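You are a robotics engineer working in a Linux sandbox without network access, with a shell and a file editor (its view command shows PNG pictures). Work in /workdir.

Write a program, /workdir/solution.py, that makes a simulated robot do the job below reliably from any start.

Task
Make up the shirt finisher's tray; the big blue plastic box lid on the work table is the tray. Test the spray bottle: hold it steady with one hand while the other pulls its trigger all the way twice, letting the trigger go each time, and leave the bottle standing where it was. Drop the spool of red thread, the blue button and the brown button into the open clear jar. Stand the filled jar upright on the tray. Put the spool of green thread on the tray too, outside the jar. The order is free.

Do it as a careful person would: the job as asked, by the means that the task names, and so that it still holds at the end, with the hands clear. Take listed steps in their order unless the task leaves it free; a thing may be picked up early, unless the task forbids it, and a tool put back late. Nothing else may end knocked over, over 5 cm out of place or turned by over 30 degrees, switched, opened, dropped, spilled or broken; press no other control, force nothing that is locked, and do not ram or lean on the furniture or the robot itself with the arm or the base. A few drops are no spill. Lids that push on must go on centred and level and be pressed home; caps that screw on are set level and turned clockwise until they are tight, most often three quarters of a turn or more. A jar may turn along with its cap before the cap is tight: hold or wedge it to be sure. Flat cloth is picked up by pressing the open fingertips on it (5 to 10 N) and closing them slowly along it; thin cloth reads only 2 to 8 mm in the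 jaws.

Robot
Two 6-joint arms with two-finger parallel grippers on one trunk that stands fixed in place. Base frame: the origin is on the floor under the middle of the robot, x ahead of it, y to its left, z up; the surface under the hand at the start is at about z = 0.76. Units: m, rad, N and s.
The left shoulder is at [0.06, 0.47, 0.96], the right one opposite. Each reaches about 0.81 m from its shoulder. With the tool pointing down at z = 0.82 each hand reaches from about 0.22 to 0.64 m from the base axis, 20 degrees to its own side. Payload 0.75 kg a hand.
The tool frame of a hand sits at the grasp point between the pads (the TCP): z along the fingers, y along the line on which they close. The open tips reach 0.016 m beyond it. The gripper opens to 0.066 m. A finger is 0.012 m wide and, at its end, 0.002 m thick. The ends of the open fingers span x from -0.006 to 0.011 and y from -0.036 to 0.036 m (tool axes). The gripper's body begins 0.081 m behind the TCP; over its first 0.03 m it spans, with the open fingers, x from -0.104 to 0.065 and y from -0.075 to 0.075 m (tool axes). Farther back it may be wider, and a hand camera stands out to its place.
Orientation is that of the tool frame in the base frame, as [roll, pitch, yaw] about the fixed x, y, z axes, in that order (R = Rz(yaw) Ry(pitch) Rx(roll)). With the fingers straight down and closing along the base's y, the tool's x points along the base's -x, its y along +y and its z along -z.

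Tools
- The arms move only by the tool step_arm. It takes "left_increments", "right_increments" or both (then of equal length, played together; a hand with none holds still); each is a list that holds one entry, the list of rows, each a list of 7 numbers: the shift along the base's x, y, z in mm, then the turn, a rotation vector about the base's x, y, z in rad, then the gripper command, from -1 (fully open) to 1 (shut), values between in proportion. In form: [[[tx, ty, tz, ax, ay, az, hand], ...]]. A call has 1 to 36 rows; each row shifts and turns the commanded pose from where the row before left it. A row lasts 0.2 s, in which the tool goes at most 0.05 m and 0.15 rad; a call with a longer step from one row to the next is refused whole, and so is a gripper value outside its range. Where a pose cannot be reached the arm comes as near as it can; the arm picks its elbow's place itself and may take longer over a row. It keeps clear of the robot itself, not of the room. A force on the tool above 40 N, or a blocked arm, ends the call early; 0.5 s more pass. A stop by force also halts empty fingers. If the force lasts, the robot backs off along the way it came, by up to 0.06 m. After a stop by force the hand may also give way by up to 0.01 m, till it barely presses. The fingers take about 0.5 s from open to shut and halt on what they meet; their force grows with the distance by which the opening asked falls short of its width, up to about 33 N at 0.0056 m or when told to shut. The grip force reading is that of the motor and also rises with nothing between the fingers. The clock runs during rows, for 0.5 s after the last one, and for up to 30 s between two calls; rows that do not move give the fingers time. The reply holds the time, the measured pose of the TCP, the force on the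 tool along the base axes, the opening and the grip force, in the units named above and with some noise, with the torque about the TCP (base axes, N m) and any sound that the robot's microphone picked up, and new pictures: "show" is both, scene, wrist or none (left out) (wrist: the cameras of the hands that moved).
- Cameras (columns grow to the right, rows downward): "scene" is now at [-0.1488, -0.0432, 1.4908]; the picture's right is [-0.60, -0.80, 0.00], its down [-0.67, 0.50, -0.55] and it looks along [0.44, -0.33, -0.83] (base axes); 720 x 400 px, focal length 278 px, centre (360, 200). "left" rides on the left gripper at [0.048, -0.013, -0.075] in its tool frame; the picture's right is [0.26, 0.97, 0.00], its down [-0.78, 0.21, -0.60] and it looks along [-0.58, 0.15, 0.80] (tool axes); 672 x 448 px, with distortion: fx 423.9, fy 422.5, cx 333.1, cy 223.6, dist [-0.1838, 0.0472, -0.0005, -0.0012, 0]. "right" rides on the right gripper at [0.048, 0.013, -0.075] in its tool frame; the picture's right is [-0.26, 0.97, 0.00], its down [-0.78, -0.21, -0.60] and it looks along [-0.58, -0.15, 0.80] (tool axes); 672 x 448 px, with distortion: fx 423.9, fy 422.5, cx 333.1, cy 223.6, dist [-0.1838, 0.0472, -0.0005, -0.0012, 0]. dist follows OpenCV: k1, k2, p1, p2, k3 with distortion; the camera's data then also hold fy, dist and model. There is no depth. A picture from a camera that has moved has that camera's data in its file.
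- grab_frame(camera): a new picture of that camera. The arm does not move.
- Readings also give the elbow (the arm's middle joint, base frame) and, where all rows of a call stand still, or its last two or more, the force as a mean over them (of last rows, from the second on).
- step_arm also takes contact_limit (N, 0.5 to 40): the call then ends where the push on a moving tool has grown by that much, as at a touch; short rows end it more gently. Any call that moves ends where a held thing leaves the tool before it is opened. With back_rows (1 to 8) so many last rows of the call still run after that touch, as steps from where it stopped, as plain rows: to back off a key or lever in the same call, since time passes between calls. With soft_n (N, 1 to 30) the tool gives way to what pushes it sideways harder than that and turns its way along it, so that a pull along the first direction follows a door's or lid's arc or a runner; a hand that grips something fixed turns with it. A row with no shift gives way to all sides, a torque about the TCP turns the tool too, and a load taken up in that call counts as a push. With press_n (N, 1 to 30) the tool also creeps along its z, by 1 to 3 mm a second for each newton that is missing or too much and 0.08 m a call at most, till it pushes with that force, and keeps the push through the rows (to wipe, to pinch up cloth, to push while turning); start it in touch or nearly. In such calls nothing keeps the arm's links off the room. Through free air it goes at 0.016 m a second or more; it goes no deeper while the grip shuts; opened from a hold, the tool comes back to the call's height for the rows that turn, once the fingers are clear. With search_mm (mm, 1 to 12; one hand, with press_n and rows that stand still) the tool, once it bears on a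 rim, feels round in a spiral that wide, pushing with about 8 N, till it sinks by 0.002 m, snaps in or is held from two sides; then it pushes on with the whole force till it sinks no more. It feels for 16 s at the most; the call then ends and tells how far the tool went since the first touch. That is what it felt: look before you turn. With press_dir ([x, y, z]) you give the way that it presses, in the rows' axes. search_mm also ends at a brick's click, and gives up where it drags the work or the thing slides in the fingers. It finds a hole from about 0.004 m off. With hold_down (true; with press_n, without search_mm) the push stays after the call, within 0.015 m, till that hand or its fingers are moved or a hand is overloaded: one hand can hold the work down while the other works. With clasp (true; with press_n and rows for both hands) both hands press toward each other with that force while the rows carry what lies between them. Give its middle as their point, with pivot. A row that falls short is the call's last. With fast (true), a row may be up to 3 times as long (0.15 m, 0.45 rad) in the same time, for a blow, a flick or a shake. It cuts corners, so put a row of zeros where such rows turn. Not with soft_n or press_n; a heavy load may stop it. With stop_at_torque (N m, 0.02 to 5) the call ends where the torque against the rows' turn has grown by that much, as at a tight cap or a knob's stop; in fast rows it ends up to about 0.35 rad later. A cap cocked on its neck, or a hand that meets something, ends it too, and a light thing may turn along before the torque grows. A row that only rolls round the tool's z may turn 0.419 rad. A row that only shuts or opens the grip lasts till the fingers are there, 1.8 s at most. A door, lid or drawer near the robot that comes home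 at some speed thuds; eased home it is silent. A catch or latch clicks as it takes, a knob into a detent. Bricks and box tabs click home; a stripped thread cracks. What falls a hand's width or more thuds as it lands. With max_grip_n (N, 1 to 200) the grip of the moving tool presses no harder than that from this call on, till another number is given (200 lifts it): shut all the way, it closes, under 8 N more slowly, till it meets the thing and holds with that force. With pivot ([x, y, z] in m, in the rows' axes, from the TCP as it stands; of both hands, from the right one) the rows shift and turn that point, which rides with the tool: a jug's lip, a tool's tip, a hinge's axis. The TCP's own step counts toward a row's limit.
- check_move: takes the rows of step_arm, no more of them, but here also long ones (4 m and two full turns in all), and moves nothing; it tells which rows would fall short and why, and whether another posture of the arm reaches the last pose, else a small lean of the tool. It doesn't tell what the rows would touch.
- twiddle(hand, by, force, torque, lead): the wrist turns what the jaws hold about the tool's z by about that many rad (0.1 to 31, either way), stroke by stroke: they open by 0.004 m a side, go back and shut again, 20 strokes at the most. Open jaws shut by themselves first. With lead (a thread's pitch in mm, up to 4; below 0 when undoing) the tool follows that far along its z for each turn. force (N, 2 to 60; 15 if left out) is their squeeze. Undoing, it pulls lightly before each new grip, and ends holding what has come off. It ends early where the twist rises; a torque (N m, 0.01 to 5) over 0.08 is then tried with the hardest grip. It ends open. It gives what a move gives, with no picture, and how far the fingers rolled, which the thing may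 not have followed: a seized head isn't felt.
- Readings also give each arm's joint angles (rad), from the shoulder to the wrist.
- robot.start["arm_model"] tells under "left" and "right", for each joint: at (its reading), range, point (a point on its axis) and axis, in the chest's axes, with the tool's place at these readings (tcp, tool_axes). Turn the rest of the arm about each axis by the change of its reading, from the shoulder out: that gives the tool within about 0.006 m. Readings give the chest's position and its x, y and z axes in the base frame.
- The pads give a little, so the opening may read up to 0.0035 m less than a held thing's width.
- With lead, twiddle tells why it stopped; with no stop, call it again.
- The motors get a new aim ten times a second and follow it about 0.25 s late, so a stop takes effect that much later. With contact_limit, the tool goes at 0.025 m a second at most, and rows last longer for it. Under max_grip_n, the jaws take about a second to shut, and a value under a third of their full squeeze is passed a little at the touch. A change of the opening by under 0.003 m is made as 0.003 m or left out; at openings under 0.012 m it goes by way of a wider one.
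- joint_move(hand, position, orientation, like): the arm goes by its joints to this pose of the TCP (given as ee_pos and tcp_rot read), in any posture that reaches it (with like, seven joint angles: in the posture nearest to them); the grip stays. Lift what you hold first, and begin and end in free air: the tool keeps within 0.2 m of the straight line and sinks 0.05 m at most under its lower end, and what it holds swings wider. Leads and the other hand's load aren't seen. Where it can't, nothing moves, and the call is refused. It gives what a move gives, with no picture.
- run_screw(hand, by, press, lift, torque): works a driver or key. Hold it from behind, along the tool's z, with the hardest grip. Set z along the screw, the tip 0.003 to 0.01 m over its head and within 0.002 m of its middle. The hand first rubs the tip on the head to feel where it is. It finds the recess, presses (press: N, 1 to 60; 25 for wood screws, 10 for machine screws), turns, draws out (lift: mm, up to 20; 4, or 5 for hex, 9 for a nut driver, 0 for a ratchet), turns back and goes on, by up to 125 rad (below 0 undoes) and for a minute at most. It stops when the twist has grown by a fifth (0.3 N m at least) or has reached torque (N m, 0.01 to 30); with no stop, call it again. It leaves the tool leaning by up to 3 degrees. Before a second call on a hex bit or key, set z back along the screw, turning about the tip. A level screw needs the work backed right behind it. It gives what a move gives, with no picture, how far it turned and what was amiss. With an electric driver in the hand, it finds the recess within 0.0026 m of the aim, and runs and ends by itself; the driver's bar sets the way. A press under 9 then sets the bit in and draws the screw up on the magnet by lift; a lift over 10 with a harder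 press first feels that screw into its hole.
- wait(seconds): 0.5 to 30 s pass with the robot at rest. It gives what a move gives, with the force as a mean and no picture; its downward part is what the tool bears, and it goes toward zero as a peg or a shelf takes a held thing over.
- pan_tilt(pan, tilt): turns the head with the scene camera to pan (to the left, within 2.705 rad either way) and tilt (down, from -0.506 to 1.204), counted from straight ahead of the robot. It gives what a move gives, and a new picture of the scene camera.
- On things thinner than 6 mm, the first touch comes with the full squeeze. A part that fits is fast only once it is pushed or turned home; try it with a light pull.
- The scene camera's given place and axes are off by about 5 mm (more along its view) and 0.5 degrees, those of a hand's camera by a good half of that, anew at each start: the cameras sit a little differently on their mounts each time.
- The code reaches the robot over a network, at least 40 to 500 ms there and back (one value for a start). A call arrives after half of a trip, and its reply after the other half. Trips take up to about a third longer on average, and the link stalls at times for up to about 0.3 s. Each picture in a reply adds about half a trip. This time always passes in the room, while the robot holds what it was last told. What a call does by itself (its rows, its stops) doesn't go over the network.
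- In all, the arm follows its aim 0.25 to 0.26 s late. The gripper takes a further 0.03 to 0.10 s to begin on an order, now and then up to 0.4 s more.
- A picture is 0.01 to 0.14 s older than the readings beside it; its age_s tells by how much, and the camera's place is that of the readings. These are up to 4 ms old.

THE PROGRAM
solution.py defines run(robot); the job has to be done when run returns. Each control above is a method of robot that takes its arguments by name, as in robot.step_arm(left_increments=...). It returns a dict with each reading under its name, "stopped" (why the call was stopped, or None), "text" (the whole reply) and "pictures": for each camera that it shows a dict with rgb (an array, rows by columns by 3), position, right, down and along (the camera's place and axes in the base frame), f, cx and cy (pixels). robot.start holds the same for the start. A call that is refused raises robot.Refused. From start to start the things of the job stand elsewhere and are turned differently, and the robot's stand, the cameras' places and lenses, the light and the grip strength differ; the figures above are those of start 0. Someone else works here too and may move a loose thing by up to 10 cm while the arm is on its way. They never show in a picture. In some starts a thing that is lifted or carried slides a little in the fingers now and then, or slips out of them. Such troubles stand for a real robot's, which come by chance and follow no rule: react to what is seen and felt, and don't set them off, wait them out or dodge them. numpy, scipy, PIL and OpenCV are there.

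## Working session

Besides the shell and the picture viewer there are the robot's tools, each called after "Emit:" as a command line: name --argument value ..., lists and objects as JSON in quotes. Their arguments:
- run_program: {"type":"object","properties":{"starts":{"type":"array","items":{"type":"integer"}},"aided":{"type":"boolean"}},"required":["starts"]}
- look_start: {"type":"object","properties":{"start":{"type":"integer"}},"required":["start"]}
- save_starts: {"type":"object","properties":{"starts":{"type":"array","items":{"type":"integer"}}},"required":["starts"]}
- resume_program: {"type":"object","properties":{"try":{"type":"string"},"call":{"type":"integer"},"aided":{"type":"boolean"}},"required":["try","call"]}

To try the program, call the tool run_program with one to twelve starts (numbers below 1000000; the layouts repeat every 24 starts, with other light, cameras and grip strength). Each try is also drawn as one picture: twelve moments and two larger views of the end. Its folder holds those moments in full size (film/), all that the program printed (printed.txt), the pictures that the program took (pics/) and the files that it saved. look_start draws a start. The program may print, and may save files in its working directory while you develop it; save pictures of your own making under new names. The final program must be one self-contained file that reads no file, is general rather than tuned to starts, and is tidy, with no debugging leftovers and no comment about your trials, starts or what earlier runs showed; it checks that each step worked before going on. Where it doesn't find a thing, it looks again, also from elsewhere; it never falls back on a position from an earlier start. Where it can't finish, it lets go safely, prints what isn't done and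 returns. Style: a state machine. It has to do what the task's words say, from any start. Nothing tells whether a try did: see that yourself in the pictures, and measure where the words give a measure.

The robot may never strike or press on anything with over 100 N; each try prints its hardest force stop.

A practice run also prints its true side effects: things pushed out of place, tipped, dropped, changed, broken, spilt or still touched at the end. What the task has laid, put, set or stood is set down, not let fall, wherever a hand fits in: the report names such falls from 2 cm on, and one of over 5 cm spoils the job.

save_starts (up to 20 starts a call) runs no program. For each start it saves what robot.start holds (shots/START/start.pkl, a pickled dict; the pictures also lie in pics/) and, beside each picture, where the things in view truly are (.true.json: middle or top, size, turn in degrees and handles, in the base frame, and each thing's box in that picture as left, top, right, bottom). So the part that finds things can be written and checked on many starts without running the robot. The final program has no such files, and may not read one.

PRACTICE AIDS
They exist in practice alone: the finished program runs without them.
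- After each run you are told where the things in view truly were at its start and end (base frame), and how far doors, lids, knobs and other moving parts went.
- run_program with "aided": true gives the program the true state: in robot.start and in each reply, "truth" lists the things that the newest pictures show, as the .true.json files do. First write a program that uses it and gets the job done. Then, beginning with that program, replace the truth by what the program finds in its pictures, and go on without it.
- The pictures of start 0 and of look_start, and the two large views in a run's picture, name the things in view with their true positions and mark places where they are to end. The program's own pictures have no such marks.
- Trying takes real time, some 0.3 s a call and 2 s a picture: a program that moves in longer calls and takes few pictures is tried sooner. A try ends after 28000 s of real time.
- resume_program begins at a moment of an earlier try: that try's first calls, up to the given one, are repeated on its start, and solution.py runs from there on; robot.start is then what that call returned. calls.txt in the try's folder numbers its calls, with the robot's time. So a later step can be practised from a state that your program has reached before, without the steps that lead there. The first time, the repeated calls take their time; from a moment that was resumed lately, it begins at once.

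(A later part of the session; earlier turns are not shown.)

```bash
cd /workdir; sed -n 200,340p dev/p/4_things.py
```

```text
    for colour in set(colours) - {"clear", "plain"}:
        some = colours == colour
        sums[2] += free[:, some].sum(1)
        sums[3] += (free[:, some] * colouring(view, colour, pixels[:, some] - 2.2 * normals[some])).sum(1)
    return sums


def align(thing, views, span, count, others=(), turn=0.0, blur=0.9, spacing=4.0, plane=LEVEL):
    """The thing at the best of count by count places within span (and of some turns within turn)."""
    offsets = np.linspace(-span, span, count)
    a, b, turns = combinations(offsets, offsets, np.linspace(-turn, turn, 7) if turn else [0.0])
    steps = np.c_[np.c_[a, b] @ plane, turns]
    seen, edges, due, coloured, shown = sum(agreement(thing, view, steps, others, blur, spacing) for view in views)
    edge, colour = edges / (seen + 10), coloured / (due + 5)
    best = np.argmax(edge + colour)
    found = thing.moved(steps[best, :3], turns[best])
    found.edge, found.colour, found.shown = edge[best], colour[best], shown[best]
    found.match = (found.edge + found.colour) * min(found.shown, 1.0)
    return found


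def refine(thing, views, span, others=(), plane=LEVEL):
    """The thing at its best place near the given one, in the plane of two directions."""
    pixel = min(np.linalg.norm(view.position - thing.place) for view in views) / FOCAL
    turning = thing.lying or thing.kind in ("bottle", "tray")
    while span > 0.4 * pixel:
        step = max(min(span / 4, 3 * pixel), span / 12)
        turn = 1.5 * span / thing.reach if turning else 0.0
        thing = align(thing, views, span, 2 * int(np.ceil(span / step)) + 1, others, turn,
                      blur=2.0 if step > 1.5 * pixel else 0.9, plane=plane)
        span = min(span / 2.5, 1.3 * step)
    return thing


def fit_sprayer(sprayer, view):
    """The sprayer, with the angle of its trigger, that agrees best with a picture from close by."""
    def misfit(steps):
        pixels = view.project(spots + np.einsum("kn,kij->nij", steps, motions))
        inside, outside = (colouring(view, "navy", pixels + side * blur * normals) for side in (-2, 2))
        match = edge_strength(view, pixels, normals, blur) + (inside - outside) * (colours != "plain")
        free = sample(view.free, pixels)
        return -(free * match).sum(1) / (free.sum(1) + 10)

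    for blur, share in ((2.5, 1), (1.5, 0.4)):
        spots, normals, colours = outline(sprayer, view, spacing=6.0)
        lean, nod = np.cross(spin(2, sprayer.yaw).T[:2, None], spots - sprayer.pivot)
        motions = np.array([*np.repeat(np.eye(3)[:, None], len(spots), 1), np.cross(UP, spots - sprayer.place),
                            lean, nod, nod * (colours == "trigger")[:, None]])
        spans = share * np.array([0.007, 0.007, 0.007, 0.2, 0.08, 0.08, 0.15])
        step = differential_evolution(misfit, np.c_[-spans, spans], strategy="randtobest1bin", maxiter=120,
                                      popsize=20, tol=0.002, recombination=0.9, seed=0, polish=False,
                                      updating="deferred", vectorized=True).x
        sprayer = sprayer.moved(step[:3], *step[3:])
    return sprayer


def colour_peaks(name, views, low, high, count):
    """The places between low and high where the views best agree on a patch of the thing's colour."""
    colour, height, width = TELLTALES[name]
    cell = min(0.01, width / 8)
    x, y = (np.arange(a - width, b + width, cell) for a, b in zip(low, high))
    grid = np.column_stack(combinations(x, y, TABLE + height)).reshape(len(x), len(y), 3)
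    total, seen = np.zeros((2, len(x), len(y)), np.float32)
    for view in views:
        pixels = view.project(grid)
        free = sample(view.free, pixels)
        total += free * colouring(view, colour, pixels)
        seen += free
    if name == "tray":
        score = cv2.blur((total - 0.35 * seen) / (seen + 0.2), (2 * TRAY_HALF[::-1] / cell).astype(int).tolist())
    else:
        share = total / (seen + 0.5)
        score = cv2.GaussianBlur(share, (0, 0), 0.3 * width / cell) - cv2.GaussianBlur(share, (0, 0), width / cell)
    inside = ((grid[..., :2] >= low) & (grid[..., :2] <= high)).all(-1)
    peaks = (score == cv2.dilate(score, np.ones((7, 7)))) & (score > 0.03) & inside
    return [np.r_[spot[:2], TABLE] for spot in grid[peaks][np.argsort(-score[peaks])[:count]]]


def tray_overhang(tray, place):
    """How far a place lies outside of the tray's edge (inside: below zero)."""
    return float(distances(np.r_[place[:2], TABLE], [np.r_[tray.blocks()[0][:2], -1, 2, tray.blocks()[0][4:]]]))


def convincing(thing):
    edge, colour = LEAST_MATCH[thing.kind]
    return thing.edge >= edge and thing.colour >= colour


def in_sight(thing, view, others=()):
    """The share of the thing's edges that the view shows."""
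    return agreement(thing, view, np.zeros((1, 4)), others)[0, 0] / max(len(outline(thing, view)[0]), 1)


def search(name, views, low, high, known, toppled=False):
    """The thing's likeliest pose between low and high, or None. known holds the other things;
    toppled asks for the jar on its side."""
    others = [thing for thing in known.values() if thing.name not in (name, "tray")]
    if name == "jar":
        places = np.column_stack(combinations(*(np.arange(a + 0.02, b + 0.02, 0.04) for a, b in zip(low, high)), TABLE))
        span, count = 0.02, 11
    elif name == "tray":
        places, span, count = colour_peaks(name, views, low, high, 2), 0.04, 13
    elif name == "bottle":
        places, span, count = colour_peaks(name, views, low, high, 4), 0.025, 13
    else:
        places, span, count = colour_peaks(name, views, low, high, 3), 0.01, 7
    poses = {"bottle": [(yaw, False) for yaw in np.arange(16) * np.pi / 8],
             "jar": [(yaw, toppled) for yaw in np.arange(16 if toppled else 1) * np.pi / 8],
             "tray": [(yaw, False) for yaw in np.arange(-4, 4) * np.pi / 8],
             "spool": [(0.0, False)] + [(yaw, True) for yaw in np.arange(8) * np.pi / 8]}
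    guesses, turn = [], 0.17 * (toppled or name in ("bottle", "tray"))
    for place in places:
        if name != "tray" and "tray" in known and tray_overhang(known["tray"], place) < -0.01:
            place = place + TRAY_FLOOR * UP
        near = [view for view in views if np.abs(view.project(place + 0.05 * UP) - CENTRE).max() < 450]
        for yaw, lying in poses.get(name.split()[-1], [(0.0, False)]) if near else []:
            guesses.append(align(Thing(name, place, yaw, lying), near, span, count, turn=turn, blur=2.0, spacing=8.0))
    if name != "tray":
        guesses = [guess for guess in guesses if not any(map(guess.overlaps, others))]
    guesses.sort(key=lambda guess: -guess.match)
    found = [refine(guess, views, span / 2, others) for guess in guesses[:4]]
    least_shown = {"jar": 1.3, "tray": 0.6}.get(name, 0.9)
    found = [thing for thing in found if convincing(thing) and thing.shown > least_shown]
    return max(found, key=lambda thing: thing.match, default=None)


def landmarks(things, views):
    """The tops of the buttons, the standing spools and the bottle: their heights and where each view shows them."""
    marks = []
    for thing in things:
        height = {"button": 0.003, "spool": 0.7 * SPOOL_HEIGHT, "bottle": 0.22}.get(thing.kind)
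        if height and not thing.lying:
            others = [other for other in things if other is not thing and other.name != "tray"]
            mark = Sprayer(thing.place, thing.yaw) if thing.kind == "bottle" else thing
            seen = [(view, refine(mark, [view], 0.012, others)) for view in views
                    if in_sight(mark, view, others) > 0.85]
            sightings = [(view, view.project(found.place + height * UP)) for view, found in seen if convincing(found)]
            if len(sightings) > 2:
                marks.append((thing.place[2] + height, sightings))
    return marks
```

```bash
cd /workdir; sed -n 1,330p dev/p/6_job.py
```

```text
# ---------------------------------------------------------------- the job

FILLING = ("blue button", "brown button", "red spool")
GUARD = 22.0                            # an unexpected touch of this force ends a move near things
MOST_STATES, MOST_SETBACKS = 200, 7     # after so many the whole job, or one step of it, is given up
RETREAT = 0.07
CARRY_HEIGHT = 0.045
HOVER = 0.04 * UP                       # this far over the jar's mouth the hand stops to look
OVERHEAD = TABLE + JAR_HEIGHT + 0.055   # from this height the hand comes straight down to a small thing
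# The trigger is squeezed toward the collar behind it: the height at which the collar is met, its radius,
# the openings that go with a pulled trigger, the distances at which the hand stops to look on its way in,
# and the rolls of the hand that are tried.
PINCH_HEIGHT, COLLAR_RADIUS, PULLED_GAPS = 0.2015, 0.018, (0.042, 0.054)
PINCH_STOPS, PINCH_ROLLS = (0.09, 0.04), (0.2, 0.15, 0.26)

# How high a thing is gripped, how far the fingertips go past that, the opening on the way in, the force,
# the openings of a good grip, the distances at which the hand stops to look on its way in, how much higher
# it comes in, and how much it matters that the fingers point straight down.
Grip = collections.namedtuple("Grip", "height depth opening force widths stops hover lean_cost")
GRIPS = {"button": Grip(0.0, 0.0, 0.040, 20, (0.016, 0.025), (0.07, 0.028), 0.006, 1.2),
         "spool": Grip(0.030, 0.011, 0.052, 15, (0.019, 0.031), (0.07, 0.028), 0.0, 0.7),
         "jar": Grip(0.119, 0.010, FULL_GAP, 28, (0.039, 0.051), (0.07, 0.028), 0.0, 0.7),
         "bottle": Grip(0.197, 0.010, 0.060, 30, (0.029, 0.040), (0.11, 0.06), 0.0, 0.7)}
SHOULDER_GRIP = Grip(0.158, 0.011, FULL_GAP, 26, (0.052, 0.064), (0.12, 0.05), 0.016, 0.0)


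def pinch_pose(bottle, axes, gap, roll=0.0):
    """The pose in which a hand that is open by gap has one pad at the back of the collar and the other before
    the trigger. The hand is rolled from the level axes so that the pad at the trigger is the lower one."""
    front = np.sign(axes[..., 1] @ heading(bottle.yaw))[..., None]
    back = bottle.place + PINCH_HEIGHT * UP - COLLAR_RADIUS * front * axes[..., 1]
    axes = axes @ spin(2, roll * front[..., 0] * np.sign(axes[..., 2, 0]))
    return back + gap / 2 * front * axes[..., 1] - axes @ (TIP - [0, 0, 0.008]), axes


class Hold:
    """A way for an arm to hold a thing, with the fingers leaning by tilt toward yaw. point is the spot
    of the tool that meets the thing's axis, height above its foot."""

    def __init__(self, thing, grip, arm, tilt):
        self.thing, self.grip, self.arm, self.tilt = thing, grip, arm, tilt
        self.height, depth = (thing.height / 2, 0.009) if thing.lying else self.grip[:2]
        self.point = TIP - [0, 0, depth]
        if thing.toppled:                   # held by its neck, with the fingers leaning toward its bottom
            self.point = self.point + np.copysign(grip.height - thing.length / 2, tilt) * pointing(0, tilt)[0]
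        if thing.kind == "button":
            share = 0.6 * np.clip(tilt / 0.5, -1, 1)
            self.point = TIP + [share * TIP_HALF_WIDTH, 0, 0]
            self.height = TIP_HALF_WIDTH * abs(np.sin(tilt)) * (1 - abs(share))
        self.yaw = self.standoff = self.lifted = None

    def tcp(self, foot, axes):
        return foot + self.height * UP - axes @ self.point

    def righted(self):
        """The same hold, once the hand has turned a lying thing upright."""
        if not self.thing.lying:
            return self
        upright = Thing(self.thing.name, self.thing.place)
        hold = Hold(upright, self.grip, self.arm, self.tilt - np.copysign(np.pi / 2, self.tilt))
        hold.yaw = self.yaw
        return hold

    def firm(self):
        return self.grip.widths[0] < self.arm.gap < self.grip.widths[1]

    def in_hand(self):
        """The thing where the hand has it, if that is level."""
        position, axes = self.arm.pose
        turn = rotation_vector(axes @ pointing(self.yaw, self.tilt).T)[2]
        return self.thing.moved(position + axes @ self.point - self.height * UP - self.thing.place, turn)


class Job(Planner):
    """The state machine. Each state does one step and returns the state that follows."""

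    def __init__(self, robot):
        super().__init__(robot)
        self.in_jar, self.set_on_tray, self.pulls, self.weak_pulls = set(), set(), 0, 0
        self.bottle_home = None             # how the bottle stood before a hand first took it
        self.upset = False                  # whether the jar has lain on its side since its filling was checked
        self.step, self.hold, self.spots, self.returning = None, None, None, False
        self.setbacks = collections.Counter()

    def run(self):
        state, count = self.explore, 0
        while state:
            count += 1
            try:
                state = self.give_up if count == MOST_STATES else state()
            except Failure as failure:
                print(f"{self.step or 'looking'}: {failure}")
                self.setbacks[self.step] += 1
                state = self.recover

    # ------------------------------------------------------------ knowing where the things are

    def confirm(self, name, view, span=0.007):
        """Updates a thing's place from a picture. Tells whether it is there; None if the picture leaves that open."""
        thing, others = self.things[name], self.others(name)
        share = in_sight(thing, view, others)
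        if share < 0.3:
            return None
        sight = thing.place + thing.height / 2 * UP - view.position
        steep = -unit(sight)[2] > 0.55
        found = refine(thing, [view], span, others, LEVEL if steep else np.array([UP, unit(np.cross(UP, sight))]))
        found.place[2] = thing.place[2]
        trace("confirm", self, name, view, share, found)
        near = np.linalg.norm(sight) < 0.25
        if convincing(found) or found.edge > (0.55 if near and name == "jar" else 0.8 if near else 1.15):
            if share > 0.45:
                self.things[name] = found
            return True
        return False if share > (0.75 if name == "jar" else 0.45) and found.edge < 0.55 else None

    def watch(self, view, names):
        """Fails if the picture shows that one of these things has left its place."""
        for name in names:
            if self.confirm(name, view, 0.009) is False:
                raise Failure(f"the {name} is no longer where it was")

    def seek(self, name, views, around=None, toppled=False):
        """Searches the pictures for a thing: all over the free part of the table, or only around a place."""
        low, high = WORK_LOW, WORK_HIGH
        if name != "tray" and "tray" in self.things:
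            high = np.minimum(high, [np.inf, self.things["tray"].place[1] + LAUNDRY_FROM_TRAY])
        if around is not None:
            low, high = np.maximum(low, around[:2] - 0.16), np.minimum(high, around[:2] + 0.16)
        found = search(name, views, low, high, self.things, toppled)
        if found:
            self.things[name] = found
        trace("seek", self, name, found)
        return found is not None

    def seen_in_jar(self, name, views):
        """Looks into the jar for a thing, from two sides if need be; the pictures are added to views."""
        jar, tray = self.things["jar"], {"tray": self.things["tray"]}
        for _ in range(2):
            views.append(self.look([jar], views, (0.21, 0.27), (0.12, 0.22)))
            found = search(name, views[-1:], jar.place[:2] - 0.03, jar.place[:2] + 0.03, tray)
            trace("seek", self, name, found)
            if found and found.distance(jar) < jar.reach:
                return True
        return False

    def review(self, names):
        """Looks until each of these things has been seen: where it was, in the jar or elsewhere on the table."""
        wanted, views = [name for name in names if name in self.things], []
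        while wanted and len(views) < 5:
            views.append(self.look([self.things[name] for name in wanted], views))
            for name in list(wanted):
                if self.confirm(name, views[-1]) or len(views) > 1 and self.seek(name, views, self.things[name].place):
                    wanted.remove(name)
        wanted += [name for name in names if name not in self.things]
        for name in list(wanted) if {"jar", "tray"}.isdisjoint(wanted) else []:
            if name in FILLING and self.seen_in_jar(name, views):
                self.in_jar.add(name)
                self.things.pop(name, None)
                wanted.remove(name)
        if wanted:
            views += self.survey(self.arms[0], [(x, y) for x in (0.3, 0.52) for y in (-0.48, -0.25, -0.02)], views)
            for name in wanted:
                last = self.things.pop(name, None)
                if not self.seek(name, views) and name == "jar":
                    self.upset |= self.seek(name, views, last and last.place, toppled=True)

    def outside_jar(self, name):
        """Tells whether a thing that should be in the jar has been found outside of it, and takes note of that."""
        thing, jar = self.things.pop(name, None), self.things["jar"]
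        if thing and thing.distance(jar) > jar.reach + 0.008:
            self.things[name] = thing
            self.in_jar.remove(name)
        return name not in self.in_jar

    def on_tray(self, name):
        thing, tray = self.things.get(name), self.things.get("tray")
        return bool(name in self.set_on_tray and thing and tray and not thing.toppled
                    and tray_overhang(tray, thing.place) < -0.008 - thing.reach)

    def bottle_astray(self):
        home, bottle = self.bottle_home, self.things.get("bottle")
        return bool(home and (not bottle or bottle.distance(home) > 0.016
                              or np.cos(bottle.yaw - home.yaw) < np.cos(0.28)))

    def open_steps(self):
        steps = [name for name in FILLING if name not in self.in_jar]
        steps += [name for name in ("jar", "green spool") if not self.on_tray(name)]
        return steps + ["spray test"] * (self.pulls < 2) + ["bottle"] * self.bottle_astray()

    # ------------------------------------------------------------ choosing grasps

    def over_jar(self, hold):
        """Poses that hold a thing in the jar's mouth: joint angles at the hover, TCPs, axes and merits."""
        if hold.thing.kind == "button":
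            tilts, height = (-0.6, -0.3, 0, 0.3, 0.6), 0.008
        elif hold.thing.lying:
            tilts, height = [hold.righted().tilt], 0.015
        else:
            tilts, height = [hold.tilt], hold.height - 0.01
        yaw, tilt, bend = combinations(YAWS, tilts, [1, -1])
        axes = pointing(yaw, tilt)
        tcp = self.things["jar"].place + (JAR_HEIGHT + height) * UP - axes @ hold.point
        q, merit = self.rate(hold.arm, tcp, axes, [HOVER, 0 * UP], bend, hold.grip.opening, ("jar", hold.thing.name))
        return q[0], tcp, axes, merit - 0.3 * np.abs(tilt) - 2 * np.maximum(np.abs(tilt) - 0.9, 0)

    def over_spots(self, hold, bend, spots, yaws=YAWS):
        """Poses that stand a thing on one of the spots: joint angles above it, TCPs, axes and merits."""
        which, yaw = combinations(np.arange(len(spots)), yaws)
        axes = pointing(yaw, hold.tilt)
        tcp = hold.tcp(spots[which], axes)
        offsets = [0.03 * UP, 0 * UP, -0.5 * RETREAT * axes[..., 2], -RETREAT * axes[..., 2]]
        q, merit = self.rate(hold.arm, tcp, axes, offsets, bend, hold.grip.opening, ("table", "tray", hold.thing.name))
        return q[0], tcp, axes, merit + self.appeal(hold, spots)[which]

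    def appeal(self, hold, spots):
        """Near spots are better, and on the tray those toward its middle; the jar leaves the arm's own side free."""
        merit = -2 * np.linalg.norm(spots - hold.thing.place, axis=1)
        if spots[0, 2] > TABLE:
            merit -= 20 * np.maximum(np.linalg.norm(spots - self.things["tray"].place, axis=1) - 0.12, 0)
        return merit + 5 * MIRROR[hold.arm.side] * spots[:, 1] * (hold.thing.kind == "jar")

    def free_spots(self, spots, thing):
        blocks = sum((other.blocks() for other in self.others(thing.name)), [])
        return spots[distances(spots + 0.003 * UP, blocks) > thing.reach + 0.045]

    def tray_spots(self, thing):
        """Free places on the tray's floor, between its ribs."""
        tray = self.things["tray"]
        x, y = TRAY_HALF - thing.reach - [0.04, 0.018]
        lanes = [lane for lane in (-0.14, -0.087, -0.029, 0.029, 0.087, 0.14) if abs(lane) < y]
        local = np.column_stack(combinations(np.linspace(-x, x, 4), lanes, TRAY_FLOOR))
        return self.free_spots(tray.place + local @ spin(2, tray.yaw).T, thing)

    def grasps(self, thing, grip, tilts, yaws):
        """For each arm, bend of its wrist and tilt: a Hold, the bend, and for all yaws the merits and the
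        joint angles at the standoff and at the thing."""
        for arm, bend, tilt in itertools.product(self.arms, (1, -1), tilts):
            hold, axes = Hold(thing, grip, arm, tilt), pointing(yaws, tilt)
            offsets = [grip.hover * UP - share * grip.stops[0] * axes[..., 2] for share in (1, 0.6, 0.3, 0)]
            offsets += [0 * UP] + [0.035 * UP] * (grip is not SHOULDER_GRIP)
            touching = ("table", "tray", thing.name) if thing.place[2] > TABLE else ("table", thing.name)
            tcp = hold.tcp(thing.place, axes)
            q, merit = self.rate(arm, tcp, axes, offsets, bend, grip.opening, touching)
            merit[self.screened(thing, tcp + offsets[2] + axes @ arm.mount[0], 0.002)] = -np.inf
            if np.isfinite(merit).any():
                yield hold, bend, merit - 0.15 * self.effort(arm, q[0]), q[0], q[4]

    def best_hold(self, thing, spots):
        """The grasp that serves best for taking the thing to one of the spots, or into the jar; or None."""
        if spots is not None and not len(spots):
            return None
        yaws = thing.yaw + np.array([0, np.pi]) if thing.lying or thing.kind == "bottle" else YAWS
        best, best_merit = None, -np.inf
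        for hold, bend, merit, standoffs, _ in self.grasps(thing, GRIPS[thing.kind], TILTS, yaws):
            merit -= 0.25 * (hold.arm.side == "left") + hold.grip.lean_cost * max(-hold.tilt, 1.8 * hold.tilt)
            if spots is None:
                q, _, _, dropping = self.over_jar(hold)
                merit += (dropping - 0.3 * cdist(standoffs * JOINT_WEIGHTS, q * JOINT_WEIGHTS)).max(1)
            elif thing.kind == "bottle":
                merit += self.over_spots(hold, bend, spots, yaws)[-1].reshape(len(spots), -1).max(0)
            elif thing.toppled:
                merit += self.over_spots(hold.righted(), bend, spots)[-1].max()
                merit[int(hold.tilt < 0)] = -np.inf
            else:
                merit += self.over_spots(hold, bend, spots)[-1].max()
            merit += 0.15 * self.setbacks[self.step] * self.random.normal(size=len(merit))     # to vary what has failed
            k = merit.argmax()
            if merit[k] > best_merit:
                best, best_merit = hold, merit[k]
                hold.yaw, hold.standoff = yaws[k], standoffs[k]
        trace("hold", self, best, best_merit)
        return best

    def pinch(self, arm, partner):
        """The best way to come at the trigger from one side: its merit and the joint angles at its standoff."""
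        bottle = self.things["bottle"]
        skews, tilts = np.radians([10, 20, 30]), np.radians([70, 80, 90, -70, -80, -90])
        side, skew, tilt, bend = combinations([-1, 1], skews, tilts, [1, -1])
        axes = pointing(bottle.yaw + side * (np.pi / 2 + skew) + np.pi * (tilt < 0), tilt)
        offsets = [-distance * axes[..., 2] for distance in (*PINCH_STOPS, 0)]
        tcp = pinch_pose(bottle, axes, FULL_GAP)[0]
        q, merit = self.rate(arm, tcp, axes, offsets, bend, FULL_GAP, ("bottle", "trigger"), partner)
        merit = merit - 1.5 * np.abs(skew - np.radians(18)) - np.abs(np.abs(tilt) - np.pi / 2)
        return merit.max(), q[0, merit.argmax()]

    def spray_hold(self):
        """The best grasp of the bottle's shoulder that leaves the trigger to the other hand, or None."""
        bottle = self.things["bottle"]
        best, best_merit = None, -np.inf
        for hold, _, merit, standoffs, postures in self.grasps(bottle, SHOULDER_GRIP, np.radians([65, 75, 85]), YAWS):
            merit += 0.15 * self.setbacks[self.step] * self.random.normal(size=len(merit)) + hold.tilt - np.pi / 2
            for k in np.flatnonzero(np.isfinite(merit)):
                total = merit[k] + self.pinch(hold.arm.partner, (postures[k], FULL_GAP))[0]
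                if total > best_merit:
                    best, best_merit = hold, total
                    hold.yaw, hold.standoff = YAWS[k], standoffs[k]
        trace("hold", self, best, best_merit)
        return best

    def plan(self, step):
        """The grasp for a step, or None, and the spots on which the thing may then be set down."""
        if step == "spray test":
            return self.spray_hold(), None
        if step not in self.things or step in FILLING and self.things["jar"].toppled:
            return None, None
        thing, spots = self.things[step], None
        if step not in FILLING:
            spots = self.bottle_home.place[None] if step == "bottle" else self.tray_spots(thing)
        return self.best_hold(thing, spots), spots

    def plan_room(self, step):
        """The same for moving the bottle to the nearest places on the table at which the step can be done."""
        bottle, blocks, serving = self.things["bottle"], self.obstacles(), []
        shifts = np.column_stack(combinations(np.arange(-0.12, 0.09, 0.04), np.arange(-0.2, 0.21, 0.04), 0.0))
        spots = self.free_spots(bottle.place + shifts[np.argsort(np.linalg.norm(shifts, axis=1))], bottle)
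        spots = spots[(distances(spots + 0.01 * UP, blocks["tray"] + blocks["laundry"]) > 0.048) & (spots[:, 0] > 0.27)]
        for spot in spots:
            self.things["bottle"] = Thing("bottle", spot, bottle.yaw)
            if len(serving) < 4 and self.plan(step)[0]:
                serving.append(spot)
        self.things["bottle"] = bottle
        return self.best_hold(bottle, np.array(serving)), np.array(serving)

    # ------------------------------------------------------------ handling things

    def guarded(self, arm, position, axes):
        """A slow straight move that ends at a touch on the way down. The joints' friction would feign one
        as they set off and on a level way; since it may do so elsewhere too, a repeated step bears more."""
        start, limit = forward(arm.side, arm.target)[0], min(GUARD + 6 * self.setbacks[self.step], 34)
```

```bash
cd /workdir; sed -n 330,700p dev/p/6_job.py
```

```text
        start, limit = forward(arm.side, arm.target)[0], min(GUARD + 6 * self.setbacks[self.step], 34)
        if axes[2, 2] > -0.5:
            arm.slide(position, axes, 0.005)
        elif arm.slide(start + 0.004 * unit(position - start)) or arm.slide(position, axes, 0.005, contact_limit=limit):
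            raise Failure(f"the {arm.side} hand touched something on its way")

    def come_down(self, hold):
        """Takes the hand to its standoff; to a low one, if there is room, along its fingers and after a look round."""
        arm = hold.arm
        position, axes = forward(arm.side, hold.standoff)
        if hold.thing.height < JAR_HEIGHT:
            overhead = position + (OVERHEAD - position[2]) * axes[:, 2] / axes[2, 2]
            way = inverse(arm.side, between(overhead, position, 8), axes, np.sign(hold.standoff[4]))
            if reachable(way).all() and self.clearance(arm, way).min() > 0.012:
                self.travel(arm, way[0])
                self.watch(arm.photograph(), ["jar", "bottle"])
                self.guarded(arm, position, axes)
                return
        self.travel(arm, hold.standoff)

    def grasp(self, hold):
        """Goes to the thing, stopping to look at it on the way, and shuts the fingers on it."""
        arm, name, stops = hold.arm, hold.thing.name, hold.grip.stops
        axes = pointing(hold.yaw, hold.tilt)
        hover = hold.grip.hover * UP
        self.park(arm.partner)
        arm.open(hold.grip.opening)
        self.come_down(hold)
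        sighted = False
        for distance, nearer in zip(stops, stops[1:] + (0.0,)):
            view = arm.photograph()
            seen = self.confirm(name, view, 0.005 if sighted else 0.009)
            sighted = sighted or seen
            if seen is False:
                raise Failure("it is no longer where it was")
            if not sighted and (name in ("jar", "bottle") or not nearer):
                raise Failure("the hand's camera does not show it")
            self.watch(view, {"jar", "bottle"} - {name})
            hold.thing = self.things[name]
            tcp = hold.tcp(hold.thing.place, axes) + hover
            if np.linalg.norm(np.cross(tcp - arm.pose[0], axes[:, 2])) > 0.005:
                arm.slide(tcp - distance * axes[:, 2], axes)
            self.guarded(arm, tcp - nearer * axes[:, 2], axes)
            arm.settle(0.002)
        if name == "bottle":
            self.bottle_home = self.bottle_home or hold.thing
        if hold.thing.kind == "button":
            arm.touch_down()
        elif hover.any():
            arm.slide(tcp - hover, axes, 0.004)
            arm.settle()
            arm.slacken()
        trace("at", self, arm, tcp - hover)
        arm.shut(hold.grip.force)
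        trace("shut", self, arm, tcp - hover)
        if not hold.firm():
            raise Failure(f"the fingers did not get hold of it (opening {arm.gap:.3f} m)")

    def check_hold(self, hold, view=None):
        """Makes sure by feel, and by a picture if one is given, that the thing sits well in the fingers."""
        if not hold.firm():
            raise Failure("it has slipped out of the fingers")
        _, axes = hold.arm.pose
        if view and hold.thing.kind != "button" and abs(axes[2, 2] + np.cos(hold.tilt)) < 0.05:
            due, views = hold.in_hand(), [view.unmasked()]
            near = refine(due, views, 0.004)
            far = refine(near, views, 0.026, plane=np.array([UP, unit(np.cross(UP, axes[:, 1]))]))
            trace("in hand", self, due, near)
            trace("in hand", self, due, far)
            if far.edge > max(near.edge + 0.25, 0.75) and np.linalg.norm(far.place - due.place) > 0.009:
                raise Failure("it has slid in the fingers")

    def bring_to_jar(self, hold):
        """Takes a thing to above the jar's mouth, and returns the pose for dropping it. Where there is room,
        it is carried low and raised on an arc only beside the jar."""
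        arm = hold.arm
        q, tcp, axes, merit = self.over_jar(hold)
        merit -= 0.3 * self.effort(arm, q)
        some = np.argsort(-merit)[:min(8, np.isfinite(merit).sum())]
        if not len(some):
            raise Failure("the jar's mouth is out of reach")
        which, radius, side = combinations(some, [0.08, 0.12], YAWS[::2])
        angle = np.pi / 2 * np.r_[0, eased(12)][:, None, None]
        climb = (tcp[which] + HOVER - forward(arm.side, arm.target)[0]) * UP
        arcs = tcp[which] + HOVER + np.cos(angle) * radius[:, None] * heading(side) + (np.sin(angle) - 1) * climb
        arcs = arm.solve(arcs, axes[which])
        free = np.flatnonzero(np.abs(np.diff(arcs, axis=0)).max((0, 2)) < 0.25)
        free = free[self.clearance(arm, arcs[:, free], touching=("table", "tray")).min(0) > 0.015]
        try:
            best = free[self.carry(arm, forward(arm.side, arcs[0, free])[0], axes[which[free]], -merit[which[free]])]
        except NoRoute:
            trace("no arc", self)
            self.travel(arm, q[some[0]])
            return tcp[some[0]], axes[some[0]]
        arm.follow(arcs[1:, best])
        return tcp[which[best]], axes[which[best]]

    def let_go(self, arm):
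        """Opens the fingers gently and draws them back; from the bottle's shoulder they rise first."""
        hold = self.hold
        arm.open(min(arm.gap + 0.022, FULL_GAP), 3)
        if hold and hold.arm is arm and hold.grip is SHOULDER_GRIP:
            position, axes = arm.pose
            arm.slide(np.r_[position[:2], hold.tcp(hold.thing.place, axes)[2] + hold.grip.hover], step=0.004)
            arm.settle()
        position, axes = forward(arm.side, arm.target)
        for length in (RETREAT, 0.6 * RETREAT, 0.3 * RETREAT):
            goal = position - length * axes[:, 2] + 0.004 * UP
            if reachable(arm.solve(between(position, goal, 8), axes)).all():
                arm.slide(goal)
                break

    def squeeze(self, arm, sprayer, axes):
        """Shuts the fingers on trigger and collar and opens them again, keeping the one at the collar in its place.
        Returns the smallest opening and a picture taken there."""
        roll = PINCH_ROLLS[self.weak_pulls % len(PINCH_ROLLS)]

        def step(opening, gap, rows=1):
            arm.opening = opening
            with contextlib.suppress(Failure):      # a trigger that gives way is taken for a lost hold
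                arm.follow([arm.solve(*pinch_pose(sprayer, axes, gap, roll))] * rows, max_grip_n=200)
            trace("pinch", self, arm, pinch_pose(sprayer, axes, arm.gap, roll))

        with contextlib.suppress(Failure):
            arm.slide(*pinch_pose(sprayer, axes, FULL_GAP, roll), 0.003)
            arm.settle(0.0025)
        for opening in np.arange(FULL_GAP, PULLED_GAPS[0] - 0.002, -0.005):
            step(opening, max(opening, arm.gap - 0.004, PULLED_GAPS[1]))
        step(0.03, PULLED_GAPS[1], 4)
        least, view = arm.gap, arm.photograph(mask_partner=False)
        for opening in np.linspace(least, FULL_GAP, 4)[1:]:
            step(opening, opening)
        return least, view

    # ------------------------------------------------------------ the states

    def explore(self):
        """Photographs the table with both hands, calibrates the arms and finds the things."""
        right, left = self.arms
        self.things = {}
        views = self.survey(right, [(0.55, -0.35), (0.55, -0.08), (0.4, -0.2)])
        x, y = next(iter(colour_peaks("tray", views, WORK_LOW, WORK_HIGH, 1)), (0.6, -0.2, 0))[:2]
        before_tray = [(0.33, y + side) for side in (-0.17, -0.1, -0.04, 0.02, 0.08, 0.14)]
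        views += self.survey(right, [(x, y)] + before_tray, views)
        before_tray = [(0.35, y + side) for side in (-0.03, 0.03, 0.08, 0.12, 0.16, 0.2)]
        views += self.survey(left, [(0.5, y + 0.1)] + before_tray)
        matches = match_features(views)
        if calibrate(self.arms, views, matches) < 120:
            raise Failure("the pictures do not agree")
        while sum(self.seek(name, views) for name in NAMES if name not in self.things):
            calibrate(self.arms, views, matches, landmarks(list(self.things.values()), views))
            self.things = {name: refine(thing, views, 0.008, self.others(name)) for name, thing in self.things.items()}
        trace("explored", self)
        return self.choose

    def choose(self):
        """Looks over the table and picks the next step that can be done."""
        self.step = self.hold = None
        self.review([name for name in NAMES if name not in self.in_jar])
        if "unknown" in self.obstacles():
            raise Failure("not found: " + ", ".join(name for name in NAMES if name not in {*self.things, *self.in_jar}))
        if self.upset and not self.things["jar"].toppled:
            return self.check_filling
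        steps = [step for step in self.open_steps() if self.setbacks[step] < MOST_SETBACKS]
        work = [step for step in steps if step != "bottle"]
        for self.step in work:
            self.hold, self.spots = self.plan(self.step)
            if self.hold:
                return self.steady_bottle if self.step == "spray test" else self.pick_up
        for self.step in steps:
            self.setbacks[self.step] += 1
            self.hold, self.spots = (self.plan_room if self.step in work else self.plan)(self.step)
            if self.hold:
                return self.pick_up
        self.step = None
        if steps:
            raise Failure("no way found to do: " + ", ".join(steps))
        return self.finish

    def pick_up(self):
        hold, arm = self.hold, self.hold.arm
        self.grasp(hold)
        position, axes = arm.pose
        arm.carried, self.returning = hold.thing, False
        arm.load = (np.vstack([corners[::4] for corners, _ in hold.thing.parts()]) - position) @ axes
        self.set_on_tray.discard(hold.thing.name)
        arm.slide(position + (0.015 if hold.thing.kind == "bottle" else CARRY_HEIGHT) * UP, step=0.006)
        hold.lifted = arm.target
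        self.check_hold(hold, None if hold.thing.kind == "button" else arm.photograph())
        return self.drop_in_jar if self.spots is None else self.set_down

    def drop_in_jar(self):
        hold, arm, name = self.hold, self.hold.arm, self.hold.thing.name
        tcp, axes = self.bring_to_jar(hold)
        offset = tcp - self.things["jar"].place
        view = arm.photograph()
        self.check_hold(hold, view)
        seen = self.confirm("jar", view, 0.005)
        if seen is None:
            seen = self.confirm("jar", self.look_from_aside(self.things["jar"], view), 0.005)
        if not seen:
            raise Failure("the jar is no longer where it was")
        tcp = self.things["jar"].place + offset
        arm.slide(tcp + 0.02 * UP, axes, 0.005)
        arm.settle()
        self.guarded(arm, tcp, axes)
        arm.settle(0.002)
        self.check_hold(hold)
        trace("at", self, arm, tcp)
        del self.things[name]
        arm.open(arm.gap + 0.014, 3)
        arm.slide(tcp + HOVER)
        arm.open()
        return self.check_jar

    def check_jar(self):
        """Looks into the jar for what was dropped and, failing that, makes sure that it has not ended beside it."""
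        name, jar, views = self.hold.thing.name, self.things["jar"], []
        self.in_jar.add(name)
        if not self.seen_in_jar(name, views):
            for _ in range(3):
                views.append(self.look([jar], views))
            if self.seek(name, views, jar.place) and self.outside_jar(name):
                raise Failure("it has missed the jar")
        return self.choose

    def check_filling(self):
        """Looks for what may have fallen out of the jar."""
        names = sorted(self.in_jar)
        self.review(names)
        self.upset = False
        spilled = [name for name in names if self.outside_jar(name)]
        if spilled:
            print("Fallen out of the jar: " + ", ".join(spilled))
        return self.choose

    def set_down(self):
        hold, arm, name = self.hold, self.hold.arm, self.hold.thing.name
        yaws = np.array([hold.yaw]) if name == "bottle" or self.returning else YAWS
        if name == "bottle":
            yaws += self.bottle_home.yaw - hold.thing.yaw
        if hold.thing.toppled and not self.returning:
            hold = hold.righted()
        q, tcp, axes, merit = self.over_spots(hold, np.sign(arm.q[4]), self.spots, yaws)
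        merit = np.zeros(1) if self.returning else merit - 0.2 * self.effort(arm, q)
        some = np.argsort(-merit)[:min(40, np.isfinite(merit).sum())]
        self.carry(arm, tcp[some], axes[some], -merit[some], hold.height - self.hold.height)
        self.hold = hold
        self.check_hold(hold)
        if not self.returning and name != "bottle":
            self.watch(arm.photograph(), ["tray"])
        arm.touch_down()
        trace("at", self, arm, tcp[np.linalg.norm(tcp - arm.pose[0], axis=1).argmin()])
        self.check_hold(hold)
        self.things[name] = hold.in_hand()
        self.things[name].place[2] = self.spots[0, 2]
        self.let_go(arm)
        if self.spots[0, 2] > TABLE:
            self.set_on_tray.add(name)
        return self.choose

    def put_back(self):
        """Takes a thing back to where it was picked up."""
        self.returning = True
        if self.spots is None and self.hold.lifted is not None:
            self.travel(self.hold.arm, self.hold.lifted)
        self.spots = self.hold.thing.place[None]
        return self.set_down

    def steady_bottle(self):
        """One hand takes hold of the bottle and the other comes up beside the trigger."""
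        holder, arm = self.hold.arm, self.hold.arm.partner
        self.grasp(self.hold)
        merit, standoff = self.pinch(arm, (holder.q, holder.gap))
        if not np.isfinite(merit):
            raise Failure("the trigger is out of reach")
        arm.open()
        self.travel(arm, standoff)
        return self.pull_trigger

    def pull_trigger(self):
        """The free hand goes round trigger and collar, squeezes them, opens and draws back."""
        arm, bottle = self.hold.arm.partner, self.things["bottle"]
        standoff, axes = forward(arm.side, arm.target)
        sprayer, across = Sprayer(bottle.place, bottle.yaw), np.array([UP, axes[:, 1]])
        for distance in PINCH_STOPS[1:] + (0.0,):
            sprayer = refine(sprayer, [arm.photograph(mask_partner=False)], 0.008, plane=across)
            trace("in hand", self, bottle, sprayer)
            if not convincing(sprayer):
                raise Failure("the trigger is not where it should be")
            tcp = pinch_pose(sprayer, axes, FULL_GAP - 0.003)[0]
            if np.linalg.norm(np.cross(tcp - arm.pose[0], axes[:, 2])) > 0.002:
                arm.slide(tcp + axes[:, 2] * ((arm.pose[0] - tcp) @ axes[:, 2]), axes)
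                arm.settle()
            self.guarded(arm, tcp - distance * axes[:, 2], axes)
            arm.settle()
            trace("at", self, arm, tcp - distance * axes[:, 2])
        self.check_hold(self.hold)
        gap, view = self.squeeze(arm, sprayer, axes)
        steadied = self.hold.arm.gap > GRIPS["bottle"].widths[0]
        arm.slide(tcp, axes, 0.003)
        arm.settle()
        trace("pinch", self, arm, (tcp, axes))
        arm.slide(standoff, axes)
        trace("pinch", self, arm, (standoff, axes))
        if not steadied:
            raise Failure("the bottle has slipped out of the other hand")
        if not PULLED_GAPS[0] < gap < PULLED_GAPS[1]:
            raise Failure(f"the fingers did not bear on the trigger as they should (opening {gap:.3f} m)")
        pulled = fit_sprayer(refine(sprayer.moved(pull=TRIGGER_TRAVEL), [view], 0.008, plane=across), view)
        trace("pulled", self, pulled)
        self.things["bottle"] = bottle.moved(turn=pulled.yaw - bottle.yaw)
        if pulled.pull < 0.97 * TRIGGER_TRAVEL:
            self.weak_pulls += 1
            raise Failure(f"the trigger went only {np.degrees(pulled.pull):.0f} degrees")
        self.pulls += 1
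        return self.pull_trigger if self.pulls < 2 else self.leave_bottle

    def leave_bottle(self):
        self.park(self.hold.arm.partner)
        self.let_go(self.hold.arm)
        return self.choose

    def recover(self):
        """Puts back what a hand still holds, and draws the hands back from what they are near."""
        hold = self.hold
        if hold and hold.arm.carried:
            if hold.firm() and not self.returning:
                return self.put_back
            if hold.firm():
                hold.arm.touch_down()
            self.things[hold.thing.name] = hold.in_hand()
            self.things[hold.thing.name].place[2] = TABLE
            self.let_go(hold.arm)
        for arm in (hold.arm.partner, hold.arm) if hold else self.arms:
            if self.clearance(arm, arm.q) < 0.5 * MARGIN:
                self.let_go(arm)
            arm.open()
        if self.setbacks[None] >= MOST_SETBACKS:
            return self.finish
        return self.choose if self.things else self.explore

    def finish(self):
        for arm in sorted(self.arms, key=lambda arm: arm.pose[0][2], reverse=True):
            self.park(arm)
        return self.report

    def give_up(self):
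        for arm in self.arms:
            with contextlib.suppress(Failure):
                if arm.carried:
                    arm.touch_down()
                self.let_go(arm)
        return self.report

    def report(self):
        print("Not done: " + ", ".join(self.open_steps()) if self.open_steps() else "The job is done.")


def run(robot):
    Job(robot).run()
```

```bash
cd /workdir; cat dev/p/2_arm.py; cat dev/col1.py dev/col2.py
```

```text
# ---------------------------------------------------------------- moving an arm

class Arm:
    """One arm. Joint angles are true ones: the readings plus the calibrated offsets."""

    def __init__(self, robot, side):
        self.robot, self.side, self.partner = robot, side, None
        self.errors = np.zeros(12)          # joint offsets, then the camera's shift and turn on its mount
        self.opening = FULL_GAP             # as commanded
        self.load, self.carried = NO_LOAD, None
        self.drift = np.zeros(6)            # which way each joint last ran, from -1 to 1
        self.bias = np.zeros(6)
        self.read(robot.start)
        self.rejoin()
        first = View(robot.start["pictures"][side], self)
        self.stated_mount, self.frame = first.mount, first.filled

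    def read(self, reply):
        q, mirror = reply[self.side + "_joint angles"], MIRROR[self.side]
        self.reading = np.array([mirror * q[0], q[1], q[3], mirror * q[4], q[5], mirror * q[6]])
        self.gap = reply[self.side + "_finger_gap"]
        self.force = np.array(reply.get(self.side + "_mean force") or reply[self.side + "_ft_force"])

    @property
    def q(self):
        return self.reading + self.errors[:6]

    @property
    def pose(self):
        return forward(self.side, self.q)

    @property
    def mount(self):
        return corrected(self.stated_mount, self.errors)

    def solve(self, position, axes):
        return inverse(self.side, position, axes, np.sign(self.q[4]))

    def call(self, control, **arguments):
        try:
            reply = getattr(self.robot, control)(**arguments)
        except self.robot.Refused as refusal:
            raise Failure(f"a move of the {self.side} arm was refused: {refusal}") from None
        self.read(reply)
        self.partner.read(reply)
        return reply

    def lag(self, q):
        """How far the command has to lead the joints to make up for their load and friction."""
        elbow, wrist, tcp, _ = links(self.side, q)
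        torque = (7.9 * elbow + 8.9 * wrist + 2.3 * tcp - 19.1 * SHOULDER[self.side]) @ heading(q[0])
        sag = np.array([0, -3.0 * torque, -7, 0, 0, 0])
        friction = np.array([3, 5 + 1.5 * abs(torque), 7.5, 3.5, 4.5, 3])
        return 1e-3 * (sag + friction * self.drift)

    def rejoin(self):
        """Takes up the command again where a stop or a press has left the arm."""
        self.target, self.bias, self.exact = self.q, np.zeros(6), False
        self.sent = self.command(self.q)

    def halt(self, reason):
        """Takes note of a stop, which may set the commands of both arms to where they are."""
        self.rejoin()
        self.partner.exact = False
        if "is now the measured one" in reason:
            self.partner.rejoin()
            for arm in (self, self.partner):
                arm.sent = forward(arm.side, arm.reading)

    def command(self, q):
        return forward(self.side, q - self.errors[:6] + self.lag(q) + self.bias)

    def row(self, q):
        self.drift = np.clip(self.drift + (q - self.target) / 0.002, -1, 1)
        self.target = q
        position, axes = self.command(q)
        shift, turn = position - self.sent[0], rotation_vector(axes @ self.sent[1].T)
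        self.sent = position, axes
        return [*map(float, 1000 * shift), *map(float, turn), float(np.clip(1 - 2 * self.opening / FULL_GAP, -1, 1))]

    def follow(self, path, **options):
        """Plays one row for each set of joint angles. Tells whether an asked-for touch ended it."""
        if not np.isfinite(path).all():
            raise Failure(f"a pose is out of the {self.side} arm's reach")
        for first in range(0, len(path), 36):
            before = self.sent
            rows = [self.row(q) for q in path[first:first + 36]]
            try:
                reply = self.call("step_arm", **{self.side + "_increments": [rows]}, **options)
            except Failure:
                self.sent, self.target = before, self.q
                raise
            if reply["stopped"]:
                self.halt(reply["stopped"])
                if "as much as was asked" in reply["stopped"]:
                    return True
                raise Failure(f"the {self.side} arm {reply['stopped']}")
            if "press_n" in options:
                self.rejoin()
        return False

    def leap(self, q):
        """Goes by the joints, which is the way through a straight wrist."""
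        position, axes = self.command(q)
        mirror = MIRROR[self.side]
        like = [mirror * q[0], q[1], 0, q[2], mirror * q[3], q[4], mirror * q[5]]
        reply = self.call("joint_move", hand=self.side, position=position.tolist(), like=list(map(float, like)),
                          orientation=Rotation.from_matrix(axes).as_euler("xyz").tolist())
        self.sent, self.target, self.exact = (position, axes), q, True
        if reply["stopped"]:
            self.halt(reply["stopped"])
            raise Failure(f"the {self.side} arm {reply['stopped']}")

    def relax(self):
        """Drops all corrections and, if the command is known only roughly, sets it anew."""
        self.bias = np.zeros(6)
        if not self.exact:
            self.leap(self.q)

    def swing(self, q):
        """Moves on a straight line in joint space."""
        start = self.target
        positions, axes = forward(self.side, between(start, q, 20))
        way = np.linalg.norm(np.diff(positions, axis=0), axis=1).max()
        turn = np.linalg.norm(rotation_vector(axes[1:] @ np.swapaxes(axes[:-1], 1, 2)), axis=1).max()
        pace = 0.75 if self.carried else 1.0
        count = 2 + 20 * max(way / 0.024, turn / 0.08, np.abs(q - start).max() / 20 / 0.1) / pace
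        path = start + eased(count)[:, None] * (q - start)
        straight = np.flatnonzero(np.abs(path[:, 4]) < 0.8 * STRAIGHT_WRIST)
        if len(straight):
            self.follow(path[:straight[0]])
            self.leap(path[min(straight[-1] + 1, len(path) - 1)])
            path = path[straight[-1] + 2:]
        self.follow(path)
        if np.abs(self.q - q).max() > 0.12:
            self.rejoin()
            raise Failure(f"the {self.side} arm did not get where it was sent")

    def slide(self, position, axes=None, step=0.008, **options):
        """Moves the tool on a straight line. Tells whether an asked-for touch ended the move."""
        start, start_axes = forward(self.side, self.target)
        turn = np.zeros(3) if axes is None else rotation_vector(axes @ start_axes.T)
        share = eased(1.5 + max(np.linalg.norm(position - start) / step, np.linalg.norm(turn) / 0.05))[:, None]
        path = self.solve(start + share * (position - start),
                          Rotation.from_rotvec(share * turn).as_matrix() @ start_axes)
        if np.abs(np.diff(np.vstack([self.target, path]), axis=0)).max() > 0.5:
            raise Failure(f"the {self.side} arm cannot move straight to {np.round(position, 3)}")
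        return self.follow(path, **options)

    def settle(self, tolerance=0.0015):
        """Corrects the command until the tool has come to its target."""
        goal = self.target
        for _ in range(5):
            if np.linalg.norm(self.pose[0] - forward(self.side, goal)[0]) < tolerance:
                return
            error = np.clip(goal - self.q, -0.03, 0.03)
            self.drift = np.clip(self.drift + np.sign(error) * np.maximum(np.abs(error) - 0.001, 0) / 0.004, -1, 1)
            self.bias = np.clip(self.bias + 0.7 * error, -0.05, 0.05)
            self.follow([goal, goal])

    def slacken(self):
        """Sets the command to where the arm is, so that it pulls to no side."""
        self.target, self.drift, self.bias = self.q, np.zeros(6), np.zeros(6)
        self.follow([self.target])

    def touch_down(self):
        """Lowers the tool until it, or what it holds, rests on something."""
        for _ in range(6):
            height = self.pose[0][2]
            self.follow([self.target] * 8, press_n=4, press_dir=[0, 0, -1])
            if height - self.pose[0][2] < 0.001:
                return
        raise Failure(f"the {self.side} hand found nothing to rest on")

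    def open(self, gap=FULL_GAP, steps=1):
        self.load, self.carried = NO_LOAD, None
        for self.opening in np.linspace(self.gap, min(gap, FULL_GAP), steps + 1)[1:]:
            self.follow([self.target])

    def shut(self, force):
        self.opening = 0.0
        self.follow([self.target] * 8, max_grip_n=force)

    def photograph(self, mask_partner=True):
        return View(self.robot.grab_frame(camera=self.side)["pictures"][self.side], self, mask_partner)

from lib import *
out={}
files=[f for f in sorted(glob.glob('/workdir/runs/0*/log.pkl')) if int(f.split('/')[-2][:3])>=14 and '021_' not in f]
for f in files[int(sys.argv[1])::2]:
    run=f.split('/')[-2]
    try: L,X=load(run,False)
    except Exception: continue
    E=[x for x in X if x[0]=='explored']
    if not E: continue
    _,n,T,err=E[0]; P=None
    for _,k,r in L[:n+1]:
        for p in r.get('pictures',{}).values(): p['rgb']=cv2.imdecode(p['png'],1)[...,::-1].copy()
    P=Planner(Stub(L)); V=[]
    for a,e in zip(P.arms,err): a.errors=e
    for i,(nm,k,r) in enumerate(L[:n+1]):
        if 'left_ee_pos' in r:
            for a in P.arms: a.read(r)
        if nm=='grab_frame': V.append(View(r['pictures'][k['camera']],P.arms[k['camera']=='left'],True))
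    T={k:Thing(k,*v) for k,v in T.items()}; T.setdefault('tray',true_things(int(run[9:]))['tray'])
    for a in P.arms:
        D={}
        for v in V:
            if v.arm is not a: continue
            im=cv2.GaussianBlur(v.rgb,(0,0),.8)
            g=np.column_stack(combinations(np.linspace(.23,.45,20),T['tray'].place[1]+np.linspace(-.22,.15,20),TABLE))[None]; px=v.project(g)
            D.setdefault('table',[]).append(sample(im,px)[sample(v.free,px)>0])
            g=np.column_stack(combinations(*np.linspace(WORK_LOW,WORK_HIGH,30).T,TABLE))[None]; px=v.project(g)
            D.setdefault('work',[]).append(sample(im,px)[sample(v.free,px)>0])
            for name,t in T.items():
                s,nn,c=outline(t,v,[o for k,o in T.items() if k not in(name,'tray')])
                if not len(s) or name=='jar': continue
                px=(v.project(s)-(5 if name=='tray' else 2.8)*nn)[None]
                for col in set(c)-{'clear','plain','trigger'}:
                    D.setdefault(name[:4]+' '+col,[]).append(sample(im,px)[0][(sample(v.free,px)[0]>0)&(c==col)])
        out[run,a.side]=D
pickle.dump(out,open(f'/tmp/col{sys.argv[1]}.pkl','wb'))
import pickle,numpy as np
np.set_printoptions(precision=2,suppress=True,linewidth=170)
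O={**pickle.load(open('/tmp/col0.pkl','rb')),**pickle.load(open('/tmp/col1.pkl','rb'))}
def ch(p):
    l=np.log(p.astype(float)+8); return np.c_[l[:,0]-l[:,1],l[:,1]-l[:,2],l[:,1]]
K=sorted(O); M={n:np.array([np.median(ch(np.vstack(O[k][n])),0) if n in O[k] and len(np.vstack(O[k][n]))>20 else [np.nan]*3 for k in K]) for n in O[K[0]]}
t=M['table']; print(len(K),'table pct',*np.percentile(t,[0,5,50,95,100],axis=0).T)
for j in (0,1,2): print([(K[i][0][:3]+K[i][0][9:]+K[i][1][0],round(t[i,j],2).item()) for i in np.argsort(t[:,j])[[0,1,2,-3,-2,-1]]])
for n,m in M.items():
    if n=='table': continue
    ok=np.isfinite(m[:,0]); A=np.c_[t-np.median(t,0),np.ones(len(t))][ok]; B=np.linalg.lstsq(A,m[ok],rcond=None)[0]
    print(n,'mean',m[ok].mean(0),'sd',m[ok].std(0),'minus table sd',(m-t)[ok].std(0),'fit sd',(m[ok]-A@B).std(0),'slopes',np.diag(B),'bright',B[2])
W=[np.std([np.median(ch(p),0) for p in O[k]['table'] if len(p)>40],0) for k in K]; print('within',np.mean(W,0),np.max(W,0))
```

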